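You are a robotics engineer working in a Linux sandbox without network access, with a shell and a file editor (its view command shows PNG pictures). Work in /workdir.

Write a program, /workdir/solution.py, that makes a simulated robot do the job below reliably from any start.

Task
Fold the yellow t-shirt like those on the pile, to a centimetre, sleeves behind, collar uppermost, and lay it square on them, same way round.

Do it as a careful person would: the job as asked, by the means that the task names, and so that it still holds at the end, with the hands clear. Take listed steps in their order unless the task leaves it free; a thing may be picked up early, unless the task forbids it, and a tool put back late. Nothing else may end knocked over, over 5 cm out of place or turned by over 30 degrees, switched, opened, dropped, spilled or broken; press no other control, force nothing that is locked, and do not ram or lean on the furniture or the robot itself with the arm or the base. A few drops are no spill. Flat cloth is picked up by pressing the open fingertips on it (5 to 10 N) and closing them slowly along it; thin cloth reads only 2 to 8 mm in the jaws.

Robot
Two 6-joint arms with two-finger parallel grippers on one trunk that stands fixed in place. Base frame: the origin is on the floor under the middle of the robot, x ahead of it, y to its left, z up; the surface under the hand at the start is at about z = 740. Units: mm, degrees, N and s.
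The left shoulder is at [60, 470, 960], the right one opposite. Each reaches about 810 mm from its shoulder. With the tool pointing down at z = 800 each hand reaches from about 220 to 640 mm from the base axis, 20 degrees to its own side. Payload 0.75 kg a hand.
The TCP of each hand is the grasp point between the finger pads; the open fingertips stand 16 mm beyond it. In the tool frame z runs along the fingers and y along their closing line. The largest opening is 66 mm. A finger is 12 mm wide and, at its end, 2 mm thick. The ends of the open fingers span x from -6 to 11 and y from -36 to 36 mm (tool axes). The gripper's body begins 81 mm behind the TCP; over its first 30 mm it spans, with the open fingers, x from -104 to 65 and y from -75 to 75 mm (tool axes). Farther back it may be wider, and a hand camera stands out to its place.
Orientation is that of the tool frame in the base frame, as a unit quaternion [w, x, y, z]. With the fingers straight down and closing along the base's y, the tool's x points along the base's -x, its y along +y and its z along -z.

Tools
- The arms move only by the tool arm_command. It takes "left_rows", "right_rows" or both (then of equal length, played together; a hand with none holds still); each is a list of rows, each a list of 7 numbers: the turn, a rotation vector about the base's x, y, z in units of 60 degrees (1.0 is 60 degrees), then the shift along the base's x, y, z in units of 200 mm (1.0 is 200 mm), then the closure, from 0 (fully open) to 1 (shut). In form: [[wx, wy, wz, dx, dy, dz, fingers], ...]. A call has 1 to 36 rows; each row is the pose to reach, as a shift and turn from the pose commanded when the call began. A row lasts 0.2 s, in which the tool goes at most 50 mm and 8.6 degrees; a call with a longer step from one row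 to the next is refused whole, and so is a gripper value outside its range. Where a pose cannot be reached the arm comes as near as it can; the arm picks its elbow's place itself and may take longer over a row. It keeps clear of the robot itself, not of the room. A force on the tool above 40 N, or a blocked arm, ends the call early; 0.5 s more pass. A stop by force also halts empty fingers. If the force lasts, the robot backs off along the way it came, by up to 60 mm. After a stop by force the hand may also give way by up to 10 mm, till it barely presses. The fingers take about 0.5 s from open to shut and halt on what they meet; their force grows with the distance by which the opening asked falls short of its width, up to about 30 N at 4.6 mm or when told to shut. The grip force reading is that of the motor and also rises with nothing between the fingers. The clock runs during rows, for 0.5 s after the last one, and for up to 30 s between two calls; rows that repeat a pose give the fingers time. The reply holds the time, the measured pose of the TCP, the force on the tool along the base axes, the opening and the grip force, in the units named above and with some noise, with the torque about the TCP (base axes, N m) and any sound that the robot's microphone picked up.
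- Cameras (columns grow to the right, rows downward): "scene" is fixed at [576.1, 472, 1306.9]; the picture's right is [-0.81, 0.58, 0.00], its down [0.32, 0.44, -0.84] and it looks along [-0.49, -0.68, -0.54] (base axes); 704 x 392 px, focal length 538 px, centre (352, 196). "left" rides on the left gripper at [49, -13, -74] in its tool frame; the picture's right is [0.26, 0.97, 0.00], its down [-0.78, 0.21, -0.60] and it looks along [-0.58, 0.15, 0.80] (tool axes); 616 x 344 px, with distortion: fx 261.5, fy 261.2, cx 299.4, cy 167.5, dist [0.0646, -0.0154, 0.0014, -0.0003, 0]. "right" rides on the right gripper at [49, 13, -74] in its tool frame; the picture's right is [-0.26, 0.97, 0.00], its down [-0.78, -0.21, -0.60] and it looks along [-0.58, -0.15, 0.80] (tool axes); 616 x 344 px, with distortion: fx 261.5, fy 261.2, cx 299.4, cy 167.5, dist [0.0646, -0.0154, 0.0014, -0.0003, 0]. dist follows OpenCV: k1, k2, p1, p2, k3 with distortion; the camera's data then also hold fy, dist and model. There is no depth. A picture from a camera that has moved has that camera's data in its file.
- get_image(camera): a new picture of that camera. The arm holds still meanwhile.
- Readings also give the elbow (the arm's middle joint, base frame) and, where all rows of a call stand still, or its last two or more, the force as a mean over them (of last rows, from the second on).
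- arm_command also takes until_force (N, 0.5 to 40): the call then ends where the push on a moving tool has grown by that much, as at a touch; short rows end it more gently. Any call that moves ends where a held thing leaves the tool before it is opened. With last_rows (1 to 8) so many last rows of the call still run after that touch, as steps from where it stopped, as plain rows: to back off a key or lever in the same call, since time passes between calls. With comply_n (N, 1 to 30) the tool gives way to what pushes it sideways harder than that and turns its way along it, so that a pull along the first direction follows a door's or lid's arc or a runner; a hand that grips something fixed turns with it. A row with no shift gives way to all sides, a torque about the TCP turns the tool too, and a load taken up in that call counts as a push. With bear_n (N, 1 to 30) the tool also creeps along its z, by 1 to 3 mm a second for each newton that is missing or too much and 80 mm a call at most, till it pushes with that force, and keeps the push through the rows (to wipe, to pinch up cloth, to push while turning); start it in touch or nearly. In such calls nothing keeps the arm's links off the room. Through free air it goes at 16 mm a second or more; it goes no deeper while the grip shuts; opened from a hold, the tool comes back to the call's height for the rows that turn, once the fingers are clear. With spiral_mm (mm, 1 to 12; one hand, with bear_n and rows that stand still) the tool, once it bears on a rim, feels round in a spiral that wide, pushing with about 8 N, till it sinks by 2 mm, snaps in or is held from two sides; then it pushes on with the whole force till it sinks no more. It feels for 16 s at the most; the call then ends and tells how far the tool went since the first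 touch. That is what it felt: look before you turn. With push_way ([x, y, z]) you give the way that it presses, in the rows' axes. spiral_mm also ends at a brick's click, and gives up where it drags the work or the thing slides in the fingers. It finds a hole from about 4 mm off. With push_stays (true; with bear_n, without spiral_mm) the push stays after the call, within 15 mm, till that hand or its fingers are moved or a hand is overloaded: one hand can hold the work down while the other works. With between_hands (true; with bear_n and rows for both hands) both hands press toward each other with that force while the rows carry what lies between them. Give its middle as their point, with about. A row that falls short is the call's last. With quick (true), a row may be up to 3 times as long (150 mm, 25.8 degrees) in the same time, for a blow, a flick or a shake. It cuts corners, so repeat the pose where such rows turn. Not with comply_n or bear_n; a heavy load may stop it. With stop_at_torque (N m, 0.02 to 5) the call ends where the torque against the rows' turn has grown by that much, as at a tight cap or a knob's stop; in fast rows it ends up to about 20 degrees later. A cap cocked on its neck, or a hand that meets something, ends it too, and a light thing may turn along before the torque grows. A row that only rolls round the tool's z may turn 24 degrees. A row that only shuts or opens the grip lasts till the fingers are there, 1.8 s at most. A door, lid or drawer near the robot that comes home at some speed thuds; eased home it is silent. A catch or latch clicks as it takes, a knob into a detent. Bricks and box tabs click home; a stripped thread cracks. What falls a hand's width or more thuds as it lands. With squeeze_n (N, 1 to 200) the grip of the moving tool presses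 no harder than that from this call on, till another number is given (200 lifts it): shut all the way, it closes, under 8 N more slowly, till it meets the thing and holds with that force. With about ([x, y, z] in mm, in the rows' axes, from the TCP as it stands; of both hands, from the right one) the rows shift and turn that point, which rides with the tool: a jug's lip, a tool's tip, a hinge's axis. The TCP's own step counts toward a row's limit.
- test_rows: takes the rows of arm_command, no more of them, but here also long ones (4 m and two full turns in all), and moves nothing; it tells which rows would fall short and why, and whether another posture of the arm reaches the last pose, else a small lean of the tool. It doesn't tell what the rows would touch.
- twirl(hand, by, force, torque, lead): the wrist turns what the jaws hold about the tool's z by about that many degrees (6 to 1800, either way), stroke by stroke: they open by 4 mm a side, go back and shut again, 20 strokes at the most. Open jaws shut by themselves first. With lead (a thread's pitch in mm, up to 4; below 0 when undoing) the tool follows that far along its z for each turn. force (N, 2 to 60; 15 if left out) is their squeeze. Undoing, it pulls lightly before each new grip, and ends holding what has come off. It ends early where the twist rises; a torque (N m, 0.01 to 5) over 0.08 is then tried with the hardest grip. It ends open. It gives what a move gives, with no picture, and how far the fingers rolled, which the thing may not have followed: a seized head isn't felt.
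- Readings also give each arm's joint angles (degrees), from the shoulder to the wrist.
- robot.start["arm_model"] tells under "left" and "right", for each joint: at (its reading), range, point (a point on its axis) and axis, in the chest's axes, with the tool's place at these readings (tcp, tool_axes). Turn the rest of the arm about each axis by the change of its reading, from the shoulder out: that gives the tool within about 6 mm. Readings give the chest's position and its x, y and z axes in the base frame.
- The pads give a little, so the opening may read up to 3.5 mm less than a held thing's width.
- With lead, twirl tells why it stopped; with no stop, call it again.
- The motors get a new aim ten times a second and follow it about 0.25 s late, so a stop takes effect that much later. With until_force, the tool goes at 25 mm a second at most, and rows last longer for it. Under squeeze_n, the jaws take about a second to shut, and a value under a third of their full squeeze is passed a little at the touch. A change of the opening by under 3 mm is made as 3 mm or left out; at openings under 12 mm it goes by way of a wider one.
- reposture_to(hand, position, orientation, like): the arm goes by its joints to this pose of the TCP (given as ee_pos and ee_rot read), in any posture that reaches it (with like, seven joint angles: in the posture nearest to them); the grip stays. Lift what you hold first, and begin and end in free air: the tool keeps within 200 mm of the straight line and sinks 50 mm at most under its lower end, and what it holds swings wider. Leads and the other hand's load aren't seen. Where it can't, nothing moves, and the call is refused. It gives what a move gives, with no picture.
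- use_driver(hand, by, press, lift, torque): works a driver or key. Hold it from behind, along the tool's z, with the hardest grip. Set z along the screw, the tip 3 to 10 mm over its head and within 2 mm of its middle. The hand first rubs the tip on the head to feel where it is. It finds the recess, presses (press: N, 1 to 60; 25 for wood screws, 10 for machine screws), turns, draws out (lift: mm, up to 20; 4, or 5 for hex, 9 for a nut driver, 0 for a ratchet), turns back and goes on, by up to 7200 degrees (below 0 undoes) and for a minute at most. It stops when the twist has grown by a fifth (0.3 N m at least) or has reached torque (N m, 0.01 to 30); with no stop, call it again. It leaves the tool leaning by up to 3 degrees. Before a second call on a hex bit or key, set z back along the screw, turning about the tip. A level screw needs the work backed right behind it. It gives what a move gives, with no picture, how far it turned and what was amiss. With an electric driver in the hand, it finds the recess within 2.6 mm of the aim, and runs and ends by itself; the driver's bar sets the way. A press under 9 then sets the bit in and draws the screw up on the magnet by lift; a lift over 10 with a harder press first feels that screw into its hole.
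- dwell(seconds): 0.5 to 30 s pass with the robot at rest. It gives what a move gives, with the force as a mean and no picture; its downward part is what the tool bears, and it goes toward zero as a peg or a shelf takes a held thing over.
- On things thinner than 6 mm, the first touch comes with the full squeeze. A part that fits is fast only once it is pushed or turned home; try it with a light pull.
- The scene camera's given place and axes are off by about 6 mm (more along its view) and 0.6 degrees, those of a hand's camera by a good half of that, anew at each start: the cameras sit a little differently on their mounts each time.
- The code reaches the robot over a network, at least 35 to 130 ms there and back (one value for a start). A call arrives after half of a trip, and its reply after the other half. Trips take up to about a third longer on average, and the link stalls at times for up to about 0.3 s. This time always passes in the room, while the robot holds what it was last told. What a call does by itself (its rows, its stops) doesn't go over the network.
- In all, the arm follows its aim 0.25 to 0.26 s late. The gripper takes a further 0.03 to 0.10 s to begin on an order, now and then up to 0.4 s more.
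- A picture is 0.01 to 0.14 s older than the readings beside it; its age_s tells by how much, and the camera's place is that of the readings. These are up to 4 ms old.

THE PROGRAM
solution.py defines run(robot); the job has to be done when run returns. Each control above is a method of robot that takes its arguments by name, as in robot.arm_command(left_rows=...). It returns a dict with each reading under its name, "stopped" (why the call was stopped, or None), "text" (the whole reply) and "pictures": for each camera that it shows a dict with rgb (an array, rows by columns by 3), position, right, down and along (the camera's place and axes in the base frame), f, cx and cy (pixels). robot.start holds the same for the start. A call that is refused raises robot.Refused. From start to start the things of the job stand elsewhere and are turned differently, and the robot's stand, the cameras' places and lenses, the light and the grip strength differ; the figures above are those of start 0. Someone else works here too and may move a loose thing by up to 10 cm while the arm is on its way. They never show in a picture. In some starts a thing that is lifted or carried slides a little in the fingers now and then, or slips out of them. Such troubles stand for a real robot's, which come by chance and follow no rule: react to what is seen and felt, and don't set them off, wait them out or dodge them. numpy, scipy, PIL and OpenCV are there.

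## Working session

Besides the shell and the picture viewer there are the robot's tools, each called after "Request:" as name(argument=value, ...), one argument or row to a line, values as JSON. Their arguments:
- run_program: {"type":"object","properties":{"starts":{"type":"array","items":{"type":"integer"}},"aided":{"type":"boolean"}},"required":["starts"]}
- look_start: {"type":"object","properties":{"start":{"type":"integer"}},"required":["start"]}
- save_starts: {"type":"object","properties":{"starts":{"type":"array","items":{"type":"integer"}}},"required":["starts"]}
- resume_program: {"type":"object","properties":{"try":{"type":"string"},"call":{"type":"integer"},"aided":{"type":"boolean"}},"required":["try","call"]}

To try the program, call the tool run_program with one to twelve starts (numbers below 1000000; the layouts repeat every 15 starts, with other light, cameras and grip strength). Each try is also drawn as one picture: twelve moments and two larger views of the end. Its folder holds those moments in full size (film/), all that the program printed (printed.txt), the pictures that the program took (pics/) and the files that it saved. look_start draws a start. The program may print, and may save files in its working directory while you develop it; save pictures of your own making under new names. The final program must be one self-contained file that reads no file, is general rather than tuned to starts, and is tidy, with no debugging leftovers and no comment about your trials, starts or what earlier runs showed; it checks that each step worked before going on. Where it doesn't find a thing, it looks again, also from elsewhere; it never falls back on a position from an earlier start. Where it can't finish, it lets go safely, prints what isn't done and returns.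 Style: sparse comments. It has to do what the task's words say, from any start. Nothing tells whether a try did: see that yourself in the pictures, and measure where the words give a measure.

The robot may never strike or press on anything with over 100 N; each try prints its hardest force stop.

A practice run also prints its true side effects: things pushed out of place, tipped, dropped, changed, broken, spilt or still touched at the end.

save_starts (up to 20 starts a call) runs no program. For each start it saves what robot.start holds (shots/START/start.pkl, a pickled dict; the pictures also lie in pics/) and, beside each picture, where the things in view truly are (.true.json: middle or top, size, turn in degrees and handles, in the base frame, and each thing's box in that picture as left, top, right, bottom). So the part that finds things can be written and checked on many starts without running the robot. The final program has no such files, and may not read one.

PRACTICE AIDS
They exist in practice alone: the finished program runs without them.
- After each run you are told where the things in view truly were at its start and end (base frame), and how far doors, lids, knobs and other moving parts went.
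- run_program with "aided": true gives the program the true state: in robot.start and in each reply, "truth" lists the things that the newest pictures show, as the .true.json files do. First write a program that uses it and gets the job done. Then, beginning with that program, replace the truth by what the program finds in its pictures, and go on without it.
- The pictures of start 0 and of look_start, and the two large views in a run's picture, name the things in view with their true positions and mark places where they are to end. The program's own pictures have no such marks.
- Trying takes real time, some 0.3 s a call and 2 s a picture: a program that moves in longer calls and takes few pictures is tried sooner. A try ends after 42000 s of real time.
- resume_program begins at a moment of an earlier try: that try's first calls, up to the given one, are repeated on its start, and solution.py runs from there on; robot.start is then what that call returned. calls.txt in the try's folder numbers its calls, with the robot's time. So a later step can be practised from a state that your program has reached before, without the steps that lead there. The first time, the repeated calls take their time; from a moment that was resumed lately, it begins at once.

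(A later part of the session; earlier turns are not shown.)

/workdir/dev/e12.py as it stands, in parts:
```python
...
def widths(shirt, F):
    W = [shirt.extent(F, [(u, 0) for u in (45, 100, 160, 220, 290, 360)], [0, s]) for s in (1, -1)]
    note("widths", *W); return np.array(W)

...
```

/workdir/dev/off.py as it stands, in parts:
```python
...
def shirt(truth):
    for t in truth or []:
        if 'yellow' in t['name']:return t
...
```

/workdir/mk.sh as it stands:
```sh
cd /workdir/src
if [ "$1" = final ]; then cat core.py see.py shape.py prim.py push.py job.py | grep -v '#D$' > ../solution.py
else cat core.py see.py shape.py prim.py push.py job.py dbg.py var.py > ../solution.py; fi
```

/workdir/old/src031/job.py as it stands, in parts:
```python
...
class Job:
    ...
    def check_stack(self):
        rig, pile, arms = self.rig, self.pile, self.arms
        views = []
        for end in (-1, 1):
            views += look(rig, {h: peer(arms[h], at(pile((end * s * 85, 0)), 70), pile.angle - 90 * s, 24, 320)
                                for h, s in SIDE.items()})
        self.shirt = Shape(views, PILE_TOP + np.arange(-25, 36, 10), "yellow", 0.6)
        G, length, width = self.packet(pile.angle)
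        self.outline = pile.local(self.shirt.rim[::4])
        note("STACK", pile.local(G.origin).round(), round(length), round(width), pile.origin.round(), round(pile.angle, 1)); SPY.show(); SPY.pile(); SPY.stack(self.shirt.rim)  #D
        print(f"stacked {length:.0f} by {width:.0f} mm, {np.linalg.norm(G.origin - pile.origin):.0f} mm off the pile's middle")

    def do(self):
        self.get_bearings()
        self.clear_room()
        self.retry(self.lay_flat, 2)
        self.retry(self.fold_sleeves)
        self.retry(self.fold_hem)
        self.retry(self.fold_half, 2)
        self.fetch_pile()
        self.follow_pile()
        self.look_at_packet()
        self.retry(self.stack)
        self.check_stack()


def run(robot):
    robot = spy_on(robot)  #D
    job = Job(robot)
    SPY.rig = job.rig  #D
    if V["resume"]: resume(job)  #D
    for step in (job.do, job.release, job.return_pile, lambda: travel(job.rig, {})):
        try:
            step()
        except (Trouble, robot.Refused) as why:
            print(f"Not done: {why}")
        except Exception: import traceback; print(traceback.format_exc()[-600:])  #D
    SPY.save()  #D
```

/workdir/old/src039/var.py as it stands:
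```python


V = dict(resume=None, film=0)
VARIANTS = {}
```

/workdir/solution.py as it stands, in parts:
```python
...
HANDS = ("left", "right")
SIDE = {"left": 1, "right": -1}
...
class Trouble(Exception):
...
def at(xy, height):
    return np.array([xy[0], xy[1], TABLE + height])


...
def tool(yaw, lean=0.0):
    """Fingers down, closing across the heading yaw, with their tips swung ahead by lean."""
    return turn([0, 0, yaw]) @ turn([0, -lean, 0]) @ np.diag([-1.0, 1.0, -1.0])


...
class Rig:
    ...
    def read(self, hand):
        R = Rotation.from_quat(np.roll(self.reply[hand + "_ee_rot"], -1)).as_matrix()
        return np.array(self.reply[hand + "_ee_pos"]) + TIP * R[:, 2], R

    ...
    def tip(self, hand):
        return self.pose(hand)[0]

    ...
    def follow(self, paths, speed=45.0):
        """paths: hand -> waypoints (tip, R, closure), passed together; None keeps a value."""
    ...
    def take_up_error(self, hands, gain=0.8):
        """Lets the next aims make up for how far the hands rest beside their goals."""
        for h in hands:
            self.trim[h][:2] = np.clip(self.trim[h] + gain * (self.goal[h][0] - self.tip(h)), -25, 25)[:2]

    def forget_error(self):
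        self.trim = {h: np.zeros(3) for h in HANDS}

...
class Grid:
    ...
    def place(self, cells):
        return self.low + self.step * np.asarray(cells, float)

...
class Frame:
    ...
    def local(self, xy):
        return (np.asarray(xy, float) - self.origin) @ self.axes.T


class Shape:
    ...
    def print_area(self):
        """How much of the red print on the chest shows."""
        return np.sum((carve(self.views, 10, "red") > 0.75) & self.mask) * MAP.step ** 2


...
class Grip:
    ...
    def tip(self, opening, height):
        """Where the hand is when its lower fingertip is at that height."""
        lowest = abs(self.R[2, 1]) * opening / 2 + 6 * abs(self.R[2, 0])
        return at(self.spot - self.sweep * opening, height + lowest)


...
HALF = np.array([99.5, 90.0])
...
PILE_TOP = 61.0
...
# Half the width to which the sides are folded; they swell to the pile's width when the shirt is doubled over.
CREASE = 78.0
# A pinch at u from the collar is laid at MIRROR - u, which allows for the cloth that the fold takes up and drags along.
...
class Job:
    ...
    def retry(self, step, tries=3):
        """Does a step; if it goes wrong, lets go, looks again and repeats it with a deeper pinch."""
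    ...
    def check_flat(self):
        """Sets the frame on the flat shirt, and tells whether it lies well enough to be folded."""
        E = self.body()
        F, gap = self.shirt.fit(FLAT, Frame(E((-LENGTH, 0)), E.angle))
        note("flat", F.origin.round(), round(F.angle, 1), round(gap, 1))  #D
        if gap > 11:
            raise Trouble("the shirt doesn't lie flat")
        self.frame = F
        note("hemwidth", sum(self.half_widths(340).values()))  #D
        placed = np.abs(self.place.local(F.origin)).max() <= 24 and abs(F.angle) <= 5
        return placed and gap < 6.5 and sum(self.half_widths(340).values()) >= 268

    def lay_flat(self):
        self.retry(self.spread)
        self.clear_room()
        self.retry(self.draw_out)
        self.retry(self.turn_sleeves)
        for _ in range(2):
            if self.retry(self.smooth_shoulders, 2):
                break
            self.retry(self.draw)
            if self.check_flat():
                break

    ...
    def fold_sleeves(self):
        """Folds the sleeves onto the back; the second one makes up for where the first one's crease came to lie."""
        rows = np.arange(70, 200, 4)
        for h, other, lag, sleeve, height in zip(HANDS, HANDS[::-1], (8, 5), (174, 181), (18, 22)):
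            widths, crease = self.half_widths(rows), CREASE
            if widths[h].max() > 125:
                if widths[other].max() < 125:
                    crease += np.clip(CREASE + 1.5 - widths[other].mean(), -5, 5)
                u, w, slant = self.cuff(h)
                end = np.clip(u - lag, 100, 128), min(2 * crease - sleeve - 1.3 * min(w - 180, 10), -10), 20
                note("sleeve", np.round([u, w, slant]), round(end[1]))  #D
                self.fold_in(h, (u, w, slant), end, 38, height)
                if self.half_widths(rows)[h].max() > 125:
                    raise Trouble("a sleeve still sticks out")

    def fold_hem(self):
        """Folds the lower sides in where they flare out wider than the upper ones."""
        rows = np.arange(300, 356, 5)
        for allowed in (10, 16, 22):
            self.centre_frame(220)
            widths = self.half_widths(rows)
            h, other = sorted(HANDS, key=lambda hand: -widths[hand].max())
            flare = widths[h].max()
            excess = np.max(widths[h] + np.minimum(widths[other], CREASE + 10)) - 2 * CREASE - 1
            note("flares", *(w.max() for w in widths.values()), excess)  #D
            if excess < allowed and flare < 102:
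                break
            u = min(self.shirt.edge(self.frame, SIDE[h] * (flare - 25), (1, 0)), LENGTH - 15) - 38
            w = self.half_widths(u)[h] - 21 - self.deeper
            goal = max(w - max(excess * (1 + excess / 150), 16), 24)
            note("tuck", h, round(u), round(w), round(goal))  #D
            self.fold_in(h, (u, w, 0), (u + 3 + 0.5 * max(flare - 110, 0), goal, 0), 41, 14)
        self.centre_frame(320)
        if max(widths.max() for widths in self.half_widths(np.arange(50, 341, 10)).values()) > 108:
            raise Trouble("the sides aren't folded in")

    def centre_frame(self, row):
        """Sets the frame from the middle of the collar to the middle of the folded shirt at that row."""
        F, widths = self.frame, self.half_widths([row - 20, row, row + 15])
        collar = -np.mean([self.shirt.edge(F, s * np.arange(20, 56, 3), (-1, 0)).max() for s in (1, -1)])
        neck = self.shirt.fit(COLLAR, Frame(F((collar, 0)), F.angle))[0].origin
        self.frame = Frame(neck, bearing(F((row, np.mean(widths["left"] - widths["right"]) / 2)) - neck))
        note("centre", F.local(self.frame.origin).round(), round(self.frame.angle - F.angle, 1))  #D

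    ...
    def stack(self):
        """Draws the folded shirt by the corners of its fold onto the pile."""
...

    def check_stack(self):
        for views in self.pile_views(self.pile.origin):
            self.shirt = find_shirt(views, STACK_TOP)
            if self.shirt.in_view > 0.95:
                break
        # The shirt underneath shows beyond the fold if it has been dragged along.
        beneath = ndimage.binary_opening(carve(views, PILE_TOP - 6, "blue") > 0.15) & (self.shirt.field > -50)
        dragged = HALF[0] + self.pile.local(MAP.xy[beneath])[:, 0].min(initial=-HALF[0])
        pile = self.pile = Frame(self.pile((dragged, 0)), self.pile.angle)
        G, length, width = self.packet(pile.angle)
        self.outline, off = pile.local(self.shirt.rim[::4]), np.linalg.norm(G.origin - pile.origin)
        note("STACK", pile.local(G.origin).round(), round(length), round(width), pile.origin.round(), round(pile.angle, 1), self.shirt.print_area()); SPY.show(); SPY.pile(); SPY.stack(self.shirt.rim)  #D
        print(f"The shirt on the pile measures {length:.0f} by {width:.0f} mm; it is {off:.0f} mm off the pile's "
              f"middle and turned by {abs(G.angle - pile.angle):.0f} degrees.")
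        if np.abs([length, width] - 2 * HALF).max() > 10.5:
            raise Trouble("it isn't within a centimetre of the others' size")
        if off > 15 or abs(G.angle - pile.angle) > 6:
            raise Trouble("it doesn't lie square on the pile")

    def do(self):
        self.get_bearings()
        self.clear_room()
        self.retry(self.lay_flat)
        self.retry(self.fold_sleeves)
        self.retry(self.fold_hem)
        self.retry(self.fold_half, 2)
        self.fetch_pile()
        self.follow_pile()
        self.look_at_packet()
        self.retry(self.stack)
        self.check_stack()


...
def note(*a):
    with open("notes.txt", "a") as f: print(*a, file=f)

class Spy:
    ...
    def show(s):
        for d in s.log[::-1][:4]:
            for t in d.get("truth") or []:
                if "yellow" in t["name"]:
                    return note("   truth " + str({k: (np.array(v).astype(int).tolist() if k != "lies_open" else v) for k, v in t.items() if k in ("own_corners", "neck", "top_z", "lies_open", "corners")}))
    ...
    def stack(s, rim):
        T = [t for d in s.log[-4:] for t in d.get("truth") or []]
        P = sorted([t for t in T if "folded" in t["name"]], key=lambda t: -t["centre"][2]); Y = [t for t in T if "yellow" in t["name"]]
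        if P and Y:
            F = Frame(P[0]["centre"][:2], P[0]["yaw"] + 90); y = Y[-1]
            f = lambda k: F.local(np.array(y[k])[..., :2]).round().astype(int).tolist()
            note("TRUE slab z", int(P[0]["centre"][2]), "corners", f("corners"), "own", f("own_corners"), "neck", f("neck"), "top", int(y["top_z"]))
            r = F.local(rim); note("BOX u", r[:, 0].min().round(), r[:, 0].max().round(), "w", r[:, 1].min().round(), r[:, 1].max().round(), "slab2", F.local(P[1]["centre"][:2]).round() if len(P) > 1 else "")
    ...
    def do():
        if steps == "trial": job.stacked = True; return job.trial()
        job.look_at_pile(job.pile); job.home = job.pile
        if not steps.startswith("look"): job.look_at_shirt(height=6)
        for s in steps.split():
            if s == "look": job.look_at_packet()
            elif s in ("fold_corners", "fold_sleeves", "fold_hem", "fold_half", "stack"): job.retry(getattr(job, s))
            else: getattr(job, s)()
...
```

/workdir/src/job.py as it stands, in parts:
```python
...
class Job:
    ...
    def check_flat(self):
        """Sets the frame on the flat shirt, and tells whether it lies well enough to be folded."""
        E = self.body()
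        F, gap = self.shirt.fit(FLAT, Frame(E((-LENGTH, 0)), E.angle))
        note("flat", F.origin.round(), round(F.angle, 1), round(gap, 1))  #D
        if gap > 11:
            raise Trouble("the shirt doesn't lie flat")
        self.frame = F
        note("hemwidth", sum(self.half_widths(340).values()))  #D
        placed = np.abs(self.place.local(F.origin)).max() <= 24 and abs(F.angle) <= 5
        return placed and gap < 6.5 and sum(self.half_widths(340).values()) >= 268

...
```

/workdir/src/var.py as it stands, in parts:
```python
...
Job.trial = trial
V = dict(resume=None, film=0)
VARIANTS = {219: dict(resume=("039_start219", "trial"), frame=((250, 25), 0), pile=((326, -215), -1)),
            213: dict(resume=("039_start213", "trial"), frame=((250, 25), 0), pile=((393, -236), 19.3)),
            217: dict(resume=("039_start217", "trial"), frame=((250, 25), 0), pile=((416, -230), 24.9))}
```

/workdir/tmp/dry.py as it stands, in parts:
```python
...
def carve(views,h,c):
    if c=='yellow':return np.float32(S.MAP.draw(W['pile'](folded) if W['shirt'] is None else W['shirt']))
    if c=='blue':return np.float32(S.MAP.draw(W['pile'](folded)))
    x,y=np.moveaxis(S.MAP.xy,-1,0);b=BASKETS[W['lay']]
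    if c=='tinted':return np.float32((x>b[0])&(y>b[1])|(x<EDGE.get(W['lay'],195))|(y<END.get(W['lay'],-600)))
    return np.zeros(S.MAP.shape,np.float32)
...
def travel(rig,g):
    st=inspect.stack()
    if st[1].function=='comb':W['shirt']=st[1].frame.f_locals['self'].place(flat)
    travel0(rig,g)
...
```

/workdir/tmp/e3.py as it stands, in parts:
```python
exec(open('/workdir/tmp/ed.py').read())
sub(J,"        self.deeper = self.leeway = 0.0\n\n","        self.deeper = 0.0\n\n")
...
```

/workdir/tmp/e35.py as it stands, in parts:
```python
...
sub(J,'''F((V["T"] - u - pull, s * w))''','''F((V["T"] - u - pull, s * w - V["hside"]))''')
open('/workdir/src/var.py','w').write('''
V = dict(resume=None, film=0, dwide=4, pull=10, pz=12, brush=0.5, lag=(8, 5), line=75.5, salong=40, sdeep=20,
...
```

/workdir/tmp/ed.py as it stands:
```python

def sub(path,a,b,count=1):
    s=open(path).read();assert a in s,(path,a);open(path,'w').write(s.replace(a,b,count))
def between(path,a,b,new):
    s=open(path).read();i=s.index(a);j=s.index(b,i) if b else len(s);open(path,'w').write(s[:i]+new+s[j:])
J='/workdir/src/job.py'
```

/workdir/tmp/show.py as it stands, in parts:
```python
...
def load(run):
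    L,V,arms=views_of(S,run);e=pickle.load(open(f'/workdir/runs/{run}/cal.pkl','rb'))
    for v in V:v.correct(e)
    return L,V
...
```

```bash
cd /workdir; grep -c TRUE runs/03[0-5]_*/notes.txt | grep -v ':0' | cut -d/ -f2 | tr '\n' ' '; cat tmp/remeas.py | head -30; python - <<'E'
import json,re,glob,os
M=json.load(open('/workdir/tmp/remeas.json'))
for k,v in M.items():
    t=[l for l in open(f'/workdir/runs/{k}/notes.txt') if l.startswith('TRUE')]
    if t:print(k,{a:round(b) if isinstance(b,float) else b for a,b in v.items()},t[0][16:75])
E
```

```text
030_start125 030_start126 030_start127 030_start128 030_start129 030_start131 030_start133 030_start134 031_start136 031_start137 031_start138 031_start139 031_start140 031_start141 031_start142 031_start143 031_start145 031_start147 031_start150 032_start145 033_start130 033_start151 033_start152 033_start153 033_start154 033_start155 033_start157 033_start158 033_start159 033_start160 033_start161 034_start162 034_start163 034_start164 034_start165 034_start166 034_start167 034_start168 034_start169 034_start170 034_start171 034_start172 034_start173 035_start174 035_start175 035_start176 035_start177 035_start178 035_start179 035_start180 035_start181 035_start182 035_start183 035_start184 035_start185 exec(open('/workdir/tmp/show.py').read().split("if __name__")[0])
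import glob,json
num=lambda l:[float(x) for x in re.findall(r'-?\d+\.?\d*',re.sub(r'float64','',l))]
out={}
for d in sorted(sum((glob.glob(f'runs/{r}_*') for r in sys.argv[1:]),[])):
    run=d[5:];M=[m for m in marks(run) if m[0]=='STACK']
    if not M:continue
    L,V=load(run);t,n,l=M[-1];v=num(l);F=S.Frame(v[4:6],v[6])
    W=[x for x in V if n-3<=x.n<=n+2 and x.camera!='scene']
    sh=S.find_shirt(W,66)
    G=sh.fit(S.FOLDED,S.Frame(sh.middle,F.angle))[0]
    left,right=(sh.edge(G,[-55,-30,0,30,55],(0,s)) for s in (1,-1))
    near,far=(sh.edge(G,[-48,-24,0,24,48],(s,0)) for s in (-1,1))
    near,far=(np.mean([e[:2].max(),e[3:].max()]) for e in (near,far))
    r=G.local(sh.rim);box=np.ptp(r,axis=0)
    N=open(d+'/notes.txt').read().split('\n');T=[x for x in N if x.startswith('TRUE')]
    T=T or ["TRUE 0 0 0 0 0 0 0 0 0"]
    c=np.array(num(T[0])[1:9]).reshape(4,2);c=c[c[:,0].argsort()]
    print(run,'old',v[2:4],'new',round(near+far),round(left.mean()+right.mean()),(left+right).astype(int),'box',box.round(),'true',np.ptp(c,axis=0),int(np.ptp(c[:2,1])),int(np.ptp(c[2:,1])))
    out[run]=dict(L=near+far,W=left.mean()+right.mean(),box=box.tolist(),rows=(left+right).tolist())
try:old=json.load(open('tmp/remeas.json'))
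except:old={}
json.dump({**old,**out},open('tmp/remeas.json','w'))
033_start130 {'L': 186, 'W': 165, 'box': [194.68540378415358, 172.15558938946373], 'rows': [172.0, 167.0, 162.0, 162.0, 160.0]} corners [[74, -92], [79, 76], [-105, 79], [-99, -91]] own [
033_start151 {'L': 202, 'W': 182, 'box': [206.97672024767672, 190.545432180416], 'rows': [181.5, 178.5, 184.0, 186.5, 181.5]} corners [[86, -93], [83, 81], [-98, 86], [-109, -84]] own [
033_start152 {'L': 210, 'W': 185, 'box': [214.81995231450315, 200.40557448711522], 'rows': [183.5, 182.5, 190.0, 188.0, 182.5]} corners [[102, -72], [77, 109], [-108, 95], [-107, -88]] ow
033_start153 {'L': 192, 'W': 169, 'box': [201.79164618478978, 179.6341744712525], 'rows': [169.5, 167.5, 164.5, 176.0, 167.0]} corners [[94, -78], [89, 75], [-93, 88], [-99, -83]] own [[
033_start154 {'L': 195, 'W': 181, 'box': [202.28328876763567, 191.03732623238574], 'rows': [175.5, 174.0, 178.5, 185.5, 192.5]} corners [[93, -83], [89, 98], [-96, 88], [-98, -83]] own [[
033_start155 {'L': 186, 'W': 165, 'box': [191.22558671713796, 170.92804319785512], 'rows': [169.5, 167.0, 163.5, 161.5, 162.0]} corners [[88, -83], [94, 60], [-89, 84], [-96, -86]] own [[
033_start157 {'L': 195, 'W': 175, 'box': [200.33581962555724, 181.08283834462338], 'rows': [173.5, 172.0, 173.5, 177.5, 177.5]} corners [[95, -78], [84, 80], [-95, 80], [-96, -87]] own [[
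033_start158 {'L': 196, 'W': 159, 'box': [201.19056419851827, 173.87227358782974], 'rows': [149.5, 151.5, 157.5, 166.0, 172.5]} corners [[91, -81], [84, 87], [-91, 81], [-103, -68]] own [
033_start159 {'L': 188, 'W': 185, 'box': [197.69035426483748, 194.82627165671647], 'rows': [181.5, 181.0, 181.0, 190.0, 192.0]} corners [[94, 90], [-82, 84], [-97, -77], [67, -102]] own [
033_start160 {'L': 193, 'W': 154, 'box': [197.93754522934157, 162.66707695361487], 'rows': [146.0, 150.0, 154.5, 157.0, 161.5]} corners [[92, -81], [78, 82], [-99, 63], [-95, -82]] own [[
033_start161 {'L': 196, 'W': 190, 'box': [203.9953248423862, 201.21308486854917], 'rows': [181.0, 182.0, 190.5, 199.5, 196.5]} corners [[92, -67], [72, 100], [-100, 85], [-101, -86]] own
034_start162 {'L': 198, 'W': 171, 'box': [207.11818530162873, 186.11536875463509], 'rows': [161.5, 161.5, 169.0, 177.0, 186.0]} corners [[84, -99], [88, 81], [-95, 84], [-102, -77]] own [
034_start163 {'L': 195, 'W': 176, 'box': [201.02220697343216, 196.0185251413099], 'rows': [172.0, 172.5, 172.5, 178.0, 186.0]} corners [[87, -97], [91, 100], [-93, 90], [-90, -80]] own [
034_start164 {'L': 198, 'W': 187, 'box': [208.50038142470524, 197.5855818087225], 'rows': [184.0, 182.0, 186.0, 192.0, 190.5]} corners [[83, -82], [78, 102], [-97, 92], [-104, -77]] own 
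034_start165 {'L': 190, 'W': 186, 'box': [200.55520414398643, 195.6389202586745], 'rows': [180.5, 180.5, 181.0, 190.5, 195.0]} corners [[85, -93], [70, 102], [-99, 88], [-99, -84]] own [
034_start166 {'L': 192, 'W': 173, 'box': [195.91738026951504, 180.8823040398188], 'rows': [159.0, 166.0, 178.0, 180.0, 180.0]} corners [[102, -93], [89, 83], [-93, 68], [-93, -87]] own [
034_start167 {'L': 198, 'W': 195, 'box': [202.14729798626036, 203.3293029010996], 'rows': [187.0, 191.0, 195.5, 198.5, 201.0]} corners [[79, -86], [85, 104], [-91, 93], [-101, -84]] own 
034_start168 {'L': 200, 'W': 188, 'box': [206.8575795760597, 206.14365220342097], 'rows': [172.0, 180.0, 189.0, 203.0, 193.5]} corners [[101, -77], [80, 115], [-90, 81], [-97, -84]] own 
034_start169 {'L': 194, 'W': 185, 'box': [202.04702200650405, 199.08481245803262], 'rows': [177.5, 179.5, 179.5, 190.0, 197.0]} corners [[91, -89], [77, 105], [-97, 88], [-98, -85]] own [
034_start170 {'L': 204, 'W': 191, 'box': [210.52225290118628, 204.7229119584815], 'rows': [184.5, 187.0, 192.0, 199.0, 192.0]} corners [[91, -85], [76, 104], [-97, 94], [-101, -89]] own 
034_start171 {'L': 199, 'W': 182, 'box': [205.3155715308419, 195.23361282655182], 'rows': [168.5, 171.5, 183.0, 195.0, 190.5]} corners [[89, -95], [82, 97], [-100, 81], [-98, -90]] own [
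034_start172 {'L': 194, 'W': 179, 'box': [201.16162705558037, 192.67559863087877], 'rows': [169.0, 170.0, 179.5, 186.5, 189.0]} corners [[86, -80], [75, 92], [-96, 78], [-106, -78]] own [
034_start173 {'L': 196, 'W': 173, 'box': [197.05509424772367, 178.6726561319115], 'rows': [173.0, 168.5, 171.0, 176.0, 177.5]} corners [[69, -100], [88, 78], [-94, 91], [-106, -80]] own 
035_start174 {'L': 196, 'W': 175, 'box': [200.27351526957654, 182.33604233296967], 'rows': [168.0, 174.5, 176.0, 176.5, 182.0]} corners [[95, -92], [74, 79], [-93, 73], [-98, -85]] own [[
035_start175 {'L': 200, 'W': 169, 'box': [206.3533065769666, 176.6580461194505], 'rows': [164.5, 166.0, 169.0, 170.0, 176.5]} corners [[90, -88], [85, 82], [-98, 83], [-104, -74]] own [
035_start176 {'L': 193, 'W': 171, 'box': [200.75498956395728, 175.6665183657552], 'rows': [173.0, 168.5, 169.0, 170.5, 174.0]} corners [[88, -82], [82, 92], [-97, 87], [-98, -82]] own [[
035_start177 {'L': 190, 'W': 157, 'box': [195.31920472598893, 166.76111935401076], 'rows': [166.5, 161.5, 152.0, 152.0, 154.5]} corners [[98, -78], [84, 86], [-90, 75], [-80, -93]] own [[
035_start178 {'L': 195, 'W': 167, 'box': [202.83455595508224, 178.27706091715942], 'rows': [165.5, 163.5, 162.0, 167.0, 177.0]} corners [[81, -96], [89, 86], [-99, 86], [-106, -74]] own [
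035_start179 {'L': 195, 'W': 168, 'box': [203.52500079650355, 177.5265163336099], 'rows': [165.0, 164.5, 163.0, 172.0, 177.0]} corners [[91, -73], [76, 106], [-92, 82], [-94, -77]] own [
035_start180 {'L': 191, 'W': 188, 'box': [196.52294795141998, 198.46517844536962], 'rows': [180.5, 181.5, 187.0, 193.0, 199.0]} corners [[58, -110], [73, 99], [-89, 86], [-102, -80]] own 
035_start181 {'L': 191, 'W': 166, 'box': [198.60659836455233, 174.11524330075133], 'rows': [171.0, 167.0, 163.0, 164.0, 167.0]} corners [[85, -97], [86, 70], [-92, 77], [-92, -94]] own [[
035_start182 {'L': 203, 'W': 177, 'box': [214.29181499224532, 198.14242150851283], 'rows': [173.0, 175.0, 173.0, 182.0, 180.5]} corners [[100, -78], [88, 96], [-100, 90], [-98, -81]] own 
035_start183 {'L': 194, 'W': 157, 'box': [203.10078204506786, 167.73432134736402], 'rows': [155.5, 154.0, 152.5, 159.0, 163.5]} corners [[90, -89], [81, 82], [-91, 75], [-107, -78]] own [
035_start184 {'L': 197, 'W': 171, 'box': [209.73341612524416, 185.53999865201922], 'rows': [165.0, 171.5, 173.5, 180.5, 163.0]} corners [[79, -100], [93, 63], [-99, 69], [-100, -88]] own 
035_start185 {'L': 200, 'W': 174, 'box': [203.95155410795, 178.77423930070387], 'rows': [175.0, 175.0, 177.5, 173.5, 171.0]} corners [[86, -78], [77, 90], [-99, 90], [-102, -79]] own [
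```

```bash
cd /workdir; grep -B7 -A4 STOPPED runs/039_start214/notes.txt | cut -c1-190; python - <<'E'
import pickle,numpy as np
np.set_printoptions(suppress=True,linewidth=170,precision=1)
L=pickle.load(open('runs/039_start214/log.pkl','rb'))
for n in (128,129,130):
    d=L[n];print(n,np.array(d['right_joint angles']),d['right_ee_pos'],d['right_ee_rot'],d['right_contact_force'])
print((np.array(L[130]['args']['right_rows'])*[60,60,60,200,200,200,1])[:5]);print(L[130]['text'][:500])
E
```

```text
   !! right hand out of reach, approached as far as the arm can: row 1 (row 1: joint 2 at its end (1 is at the shoulder); short by 28.0 mm and 3.0 degrees)
[127] t=239.9 r=16 rows=4 | l [656 132 763] F[-13   7   1] o26.7 | r [658  -4 775] F[-1 -2  5] o26.4
   !! right hand out of reach, approached as far as the arm can: row 1 (row 1: joint 2 at its end (1 is at the shoulder); short by 37.0 mm and 3.0 degrees)
[128] t=240.9 r=19 rows=3 | l [652 136 778] F[ 7 -4 -5] o26.7 | r [678 -21 788] F[-4 -5 10] o26.4
   !! right hand out of reach, approached as far as the arm can: row 1 (row 1: joint 2 at its end (1 is at the shoulder); short by 10.0 mm and 2.0 degrees)
[129] t=242.2 r=10 rows=2 | l [656 134 828] F[16 -9 -3] o26.7 | r [688 -13 856] F[-22 -11  10] o26.4
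[130] t=243.3 r=3 rows=12 | l [644 141 870] F[1 0 2] o45.8 | r [655 -39 780] F[-6 -3  2] o46.4
   STOPPED stopped in row 3 (right hand): the force on the tool passed its limit at 40 N (the readings are from after the stop); the commanded pose is now the measured one
[131] t=246.9 r=8 rows=15 | l [ 288  329 1081] F[ 5 -3  1] o63.8 | r [ 297 -314 1091] F[6 2 2] o66.1
resync left [ 2. -1. -5.] t: 247.7 left_ee_pos: [289.1, 332.8, 1089.2] left_ee_rot: [-0.171, -0.017, 0.985
resync right [ 2.  1. -5.] t: 248.5 left_ee_pos: [289.0, 332.9, 1089.1] left_ee_rot: [-0.171, -0.017, 0.985
look again [554.54011399   2.771153  ]
128 [  33.3   69.3    0.    48.4  116.5   10.8 -133.9] [667.5, -31.0, 794.3] [0.536, -0.395, 0.732, 0.148] [-3.5, -4.6, 9.9]
129 [ 33.3  66.6   0.   34.9  27.7  21.5 -41.8] [678.2, -22.7, 864.5] [0.476, -0.398, 0.77, 0.149] [-21.8, -10.7, 9.9]
130 [ 32.1  66.2   0.   43.6  29.6  27.  -49.8] [647.4, -48.4, 790.6] [0.382, -0.461, 0.79, 0.134] [-6.3, -2.8, 1.9]
[[ -3.9   0.8   4.2 -13.9 -20.7  25.2   0.5]
 [ -7.7   1.5   8.6 -20.4 -39.6  50.7   0.4]
 [-11.4   2.2  13.  -27.1 -58.3  76.3   0.3]
 [-15.1   2.9  17.4 -34.  -76.7 101.8   0.2]
 [-18.8   3.5  21.8 -41.  -95.  127.3   0.1]]
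t: 243.3
left_ee_pos: [638.2, 145.3, 884.9]
left_ee_rot: [0.21, 0.34, 0.915, -0.06]
left_contact_force: [1.1, -0.5, 2.0]
left_moment: [-0.02, 0.14, 0.02]
left_opening: 45.8
left_grip_force: 0.1
left_joint angles: [28.3, 54.8, 0.0, 38.7, 3.8, 61.6, -13.7]
left_elbow: [305.9, 337.0, 1083.9]
right_ee_pos: [647.4, -48.4, 790.6]
right_ee_rot: [0.382, -0.461, 0.79, 0.134]
right_contact_force: [-6.3, -2.8, 1.9]
right_moment: [-0.12, 0.04, 0.05]
right_opening: 46.4
right_grip_force: 0.1
right_joint angl
```

```bash
cd /workdir; cat > tmp/e4.py <<'E'
exec(open('/workdir/tmp/ed.py').read())
sub(J,"CREASE = 78.0","CREASE = 77.0")
sub(J,"crease += np.clip(CREASE + 1.5 - widths[other].mean(), -5, 5)","crease += np.clip(0.85 * (CREASE + 1.5 - widths[other].mean()), -5, 5)")
sub(J,"1.3 * min(w - 180, 10)","1.1 * min(w - 180, 10)")
sub(J,"self.centre_frame(320)","self.centre_frame(295)")
sub(J,"    def check_stack(self):\n",'    def look_at_stack(self):\n')
between(J,"        self.outline, off = pile.local","    def do(self):",'''        self.outline = pile.local(self.shirt.rim[::4])
        note("STACK", pile.local(G.origin).round(), round(length), round(width), pile.origin.round(), round(pile.angle, 1), self.shirt.print_area()); SPY.show(); SPY.pile(); SPY.stack(self.shirt.rim)  #D
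        off, skew = np.linalg.norm(G.origin - pile.origin), abs(G.angle - pile.angle)
        print(f"The shirt on the pile measures {length:.0f} by {width:.0f} mm; it is {off:.0f} mm off the pile's "
              f"middle and turned by {skew:.0f} degrees.")
        return length, width, off, skew

    def pat(self, inner):
        """Scoops both overhanging sides in with the open fingers, whose tips stop at inner from the middle line."""
        def way(*points):
            return {h: [(at(pile((u, s * w)), PILE_TOP + up),) for w, up in points] for h, s in SIDE.items()}

        rig, pile = self.rig, self.pile
        for u in (40, -30):
            travel(rig, {h: (at(pile((u, s * 128)), 150), tool(pile.angle - 90 * s, 23 + 3 * s), 0)
                         for h, s in SIDE.items()})
            rig.follow(way((128, -3)), 30)
            rig.take_up_error(HANDS)
            for h in HANDS:
                rig.trim[h][2] = np.clip(rig.goal[h][0][2] - rig.tip(h)[2], -30, 30)
            rig.follow(way((128, -3), (102, -3), (91, 6), (inner, 9), (inner, 9), (inner + 10, 18)), 16)
            rig.follow(way((118, 40), (128, 90)), 30)
            rig.forget_error()

    def square_up(self):
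        length, width, off, skew = self.look_at_stack()
        for widest, inner in ((185, 84), (189, 79)):
            if width > widest:
                self.pat(inner)
                length, width, off, skew = self.look_at_stack()
        if np.abs([length, width] - 2 * HALF).max() > 10.5:
            raise Trouble("it isn't within a centimetre of the others' size")
        if off > 15 or skew > 6:
            raise Trouble("it doesn't lie square on the pile")

''')
sub(J,"        self.check_stack()\n","        self.square_up()\n")
open('/workdir/src/var.py','w').write('\n\nV = dict(resume=None, film=0)\nVARIANTS = {}\n')
E
python tmp/e4.py; sh mk.sh; sed "s/W\['pile'\](folded) if W/W['pile'](folded*[1.06,1.15]) if W/" tmp/dry.py > tmp/dry2.py; (timeout 200 python tmp/dry2.py 1 10 2>&1 | tail -14); grep -E '!!|STOP' tmp/notes.txt | head -5; tail -22 tmp/notes.txt | grep '^\[' | head -8 | cut -c1-120; sh mk.sh final; awk 'length>120' solution.py; grep -nE 'note\(|SPY|V\[' solution.py; python -m pyflakes solution.py 2>/dev/null; python -c "import solution"; wc -l solution.py
```

```text
== 1 (544, -160, 12)
 clear:r(559,-228,9) clear:r(566,-325,2) fetch:r(554,-284,29) fetch:r(499,-194,22) fetch:r(504,-205,26) fetch:r(498,-193,27)The shirt on the pile measures 200 by 193 mm; it is 1 mm off the pile's middle and turned by 4 degrees.
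The shirt on the pile measures 200 by 193 mm; it is 1 mm off the pile's middle and turned by 4 degrees.
The shirt on the pile measures 200 by 193 mm; it is 1 mm off the pile's middle and turned by 4 degrees.
Not done: it isn't within a centimetre of the others' size
 retur:r(551,-171,14) t=320
== 10 (504, -377, 2)
 fetch:r(481,-316,37) fetch:r(429,-236,18) fetch:r(427,-230,24)The shirt on the pile measures 199 by 192 mm; it is 1 mm off the pile's middle and turned by 2 degrees.
The shirt on the pile measures 199 by 192 mm; it is 1 mm off the pile's middle and turned by 2 degrees.
The shirt on the pile measures 199 by 192 mm; it is 1 mm off the pile's middle and turned by 2 degrees.
Not done: it isn't within a centimetre of the others' size
 retur:r(481,-340,23) retur:r(491,-377,4) t=309
[186] t=283.0 r=0 rows=4 | l [ 330  380 1040] F[ 0 -1  0] o33.0 | r [ 352 -280 1107] F[0 1 0] o33.0
[187] t=283.9 r=0 rows=2 | l [ 330  380 1040] F[ 0 -1  0] o33.0 | r [ 352 -280 1107] F[0 1 0] o66.0
[189] t=287.6 r=0 rows=16 | l [ 330  380 1040] F[ 0 -1  0] o33.0 | r [ 360 -118  880] F[0 1 0] o2.0
[190] t=288.7 r=0 rows=3 | r [ 365 -129  766] F[0 1 0] o2.0
[191] t=292.0 r=0 rows=14 | r [ 448 -259  752] F[0 1 0] o2.0
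[192] t=293.3 r=0 rows=4 | r [ 433 -227  880] F[0 1 0] o2.0
[193] t=296.6 r=0 rows=14 | l [ 330  380 1040] F[ 0 -1  0] o33.0 | r [ 400 -366 1107] F[0 1 0] o66.0
[195] t=299.9 r=0 rows=14 | l [ 330  380 1040] F[ 0 -1  0] o33.0 | r [ 465 -207  880] F[0 1 0] o2.0
1313 solution.py
```

```bash
cd /workdir; for d in runs/03[679]_*; do echo ${d#*start} $(grep -E '^(place|flat|hemwidth)' $d/notes.txt | tr -d '[]' | sed 's/flat/|/; s/hemwidth/h/; s/place//'); done | grep '|.*|' | cut -c1-130
```

```text
186 25 | 229. -5. 10.0 3.7 h 272.5 | 250. 14. 1.1 3.1 h 275.5
187 25 | 247. -10. 5.5 5.3 h 261.0 | 258. 9. 3.0 4.5 h 276.0
189 25 | 252. 1. 4.8 2.9 h 278.5 | 258. 3. 3.4 3.1 h 282.0
190 25 | 219. -6. 13.3 4.3 h 265.5 | 254. 18. -0.4 3.5 h 279.5
191 25 | 240. 0. 5.2 2.0 h 281.0 | 253. 15. 1.1 1.9 h 279.5
192 25 | 238. -10. 11.0 2.9 h 281.0 | 253. 23. 0.4 3.7 h 281.5
193 25 | 248. 0. 5.7 3.2 h 276.5 | 255. -2. 4.1 5.6 h 282.5
194 25 | 253. -7. 5.5 2.5 h 283.0 | 257. -3. 4.7 3.6 h 278.0
195 25 | 248. -3. 4.5 2.2 h 278.0 | 255. 1. 4.1 2.4 h 276.0
197 25 | 225. -11. 12.2 3.4 h 280.0 | 250. 27. 0.1 3.0 h 281.5
200 25 | 244. 8. 3.9 4.9 h 263.0 | 253. 12. 1.3 3.1 h 279.5
201 25 | 269. 1. 5.1 3.8 h 272.5 | 268. 3. 4.5 6.3 h 278.5
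202 25 | 241. 2. 5.4 4.1 h 268.5 | 255. 13. 1.9 2.5 h 285.5
203 25 | 243. -13. 7.5 9.9 h 241.5 | 250. 13. 1.1 7.8 h 261.5
205 25 | 252. -1. 4.1 2.3 h 281.0 | 257. 11. 2.2 2.3 h 280.0
206 25 | 254. -1. 5.9 3.2 h 283.0 | 261. 13. 1.9 4.7 h 281.0
209 25 | 265. -3. 4.1 2.1 h 284.5 | 264. -1. 3.4 5.3 h 271.5
210 25 | 242. -9. 8.9 8.2 | 240. -2. 5.8 6.8 | 273. -30. 9.7 8.8 | 241. -21. 5.7 7.9 | 270. -44. 12.8 11.1 | 268. -88. 18.3 9.2 h 
211 25 | 258. -5. 3.3 2.2 h 282.0 | 258. -8. 5.1 3.1 h 278.5
212 25 | 246. -3. 4.6 5.8 h 266.5 | 257. -1. 4.0 5.0 h 280.5
213 25 | 258. 1. 5.5 2.4 h 283.0 | 259. 9. 2.8 4.1 h 280.5
215 25 | 225. -3. 6.2 4.8 h 273.0 | 250. 18. 0.6 3.8 h 279.5
218 25 | 237. 2. 2.3 6.4 | 239. 1. 2.4 6.0 h 257.5 | 249. 11. 1.8 3.6 h 277.5
```

```bash
cd /workdir; python - <<'E'
exec(open('/workdir/tmp/ed.py').read())
sub(J,'''        placed = np.abs(self.place.local(F.origin)).max() <= 24 and abs(F.angle) <= 5
        return placed and gap''','''        return gap''')
sub(J,'''            if self.retry(self.smooth_shoulders, 2):
''','''            smooth = self.retry(self.smooth_shoulders, 2)
            if smooth and np.abs(self.place.local(self.frame.origin)).max() <= 24 and abs(self.frame.angle) <= 5:
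''')
sub(J,"tells whether it lies well enough to be folded","tells whether it is smooth enough to be folded")
E
sh mk.sh; (timeout 100 python tmp/dry.py 7 2>&1 | tail -4); sh mk.sh final; awk 'length>120' solution.py; grep -nE 'note\(|SPY|V\[' solution.py; python -c "import solution"; cp -r src old/src041; ls runs/039_start220/pics | head -4; cat runs/039_start220/pics/$(ls runs/039_start220/pics | grep json | tail -1) | head -c 700; ls runs/039_start220/pics | wc -l
```

```text
== 7 (444, -279, 27)
 clear:r(439,-265,12) clear:r(427,-345,-19) fetch:r(431,-328,-9) fetch:r(421,-236,24)The shirt on the pile measures 186 by 168 mm; it is 0 mm off the pile's middle and turned by 0 degrees.
Not done: it isn't within a centimetre of the others' size
 retur:r(436,-271,22) t=264
000_left.json
000_left.png
000_right.json
000_right.png
{"position": [392.3, -403.6, 1203.4], "right": [-0.2297, 0.9728, 0.0295], "down": [0.9062, 0.2027, 0.3711], "along": [0.3549, 0.112, -0.9281], "f": 261.5, "cx": 299.4, "cy": 167.5, "fy": 261.2, "dist": [0.0646, -0.0154, 0.0014, -0.0003, 0], "model": "radial", "age_s": 0.026}118
```

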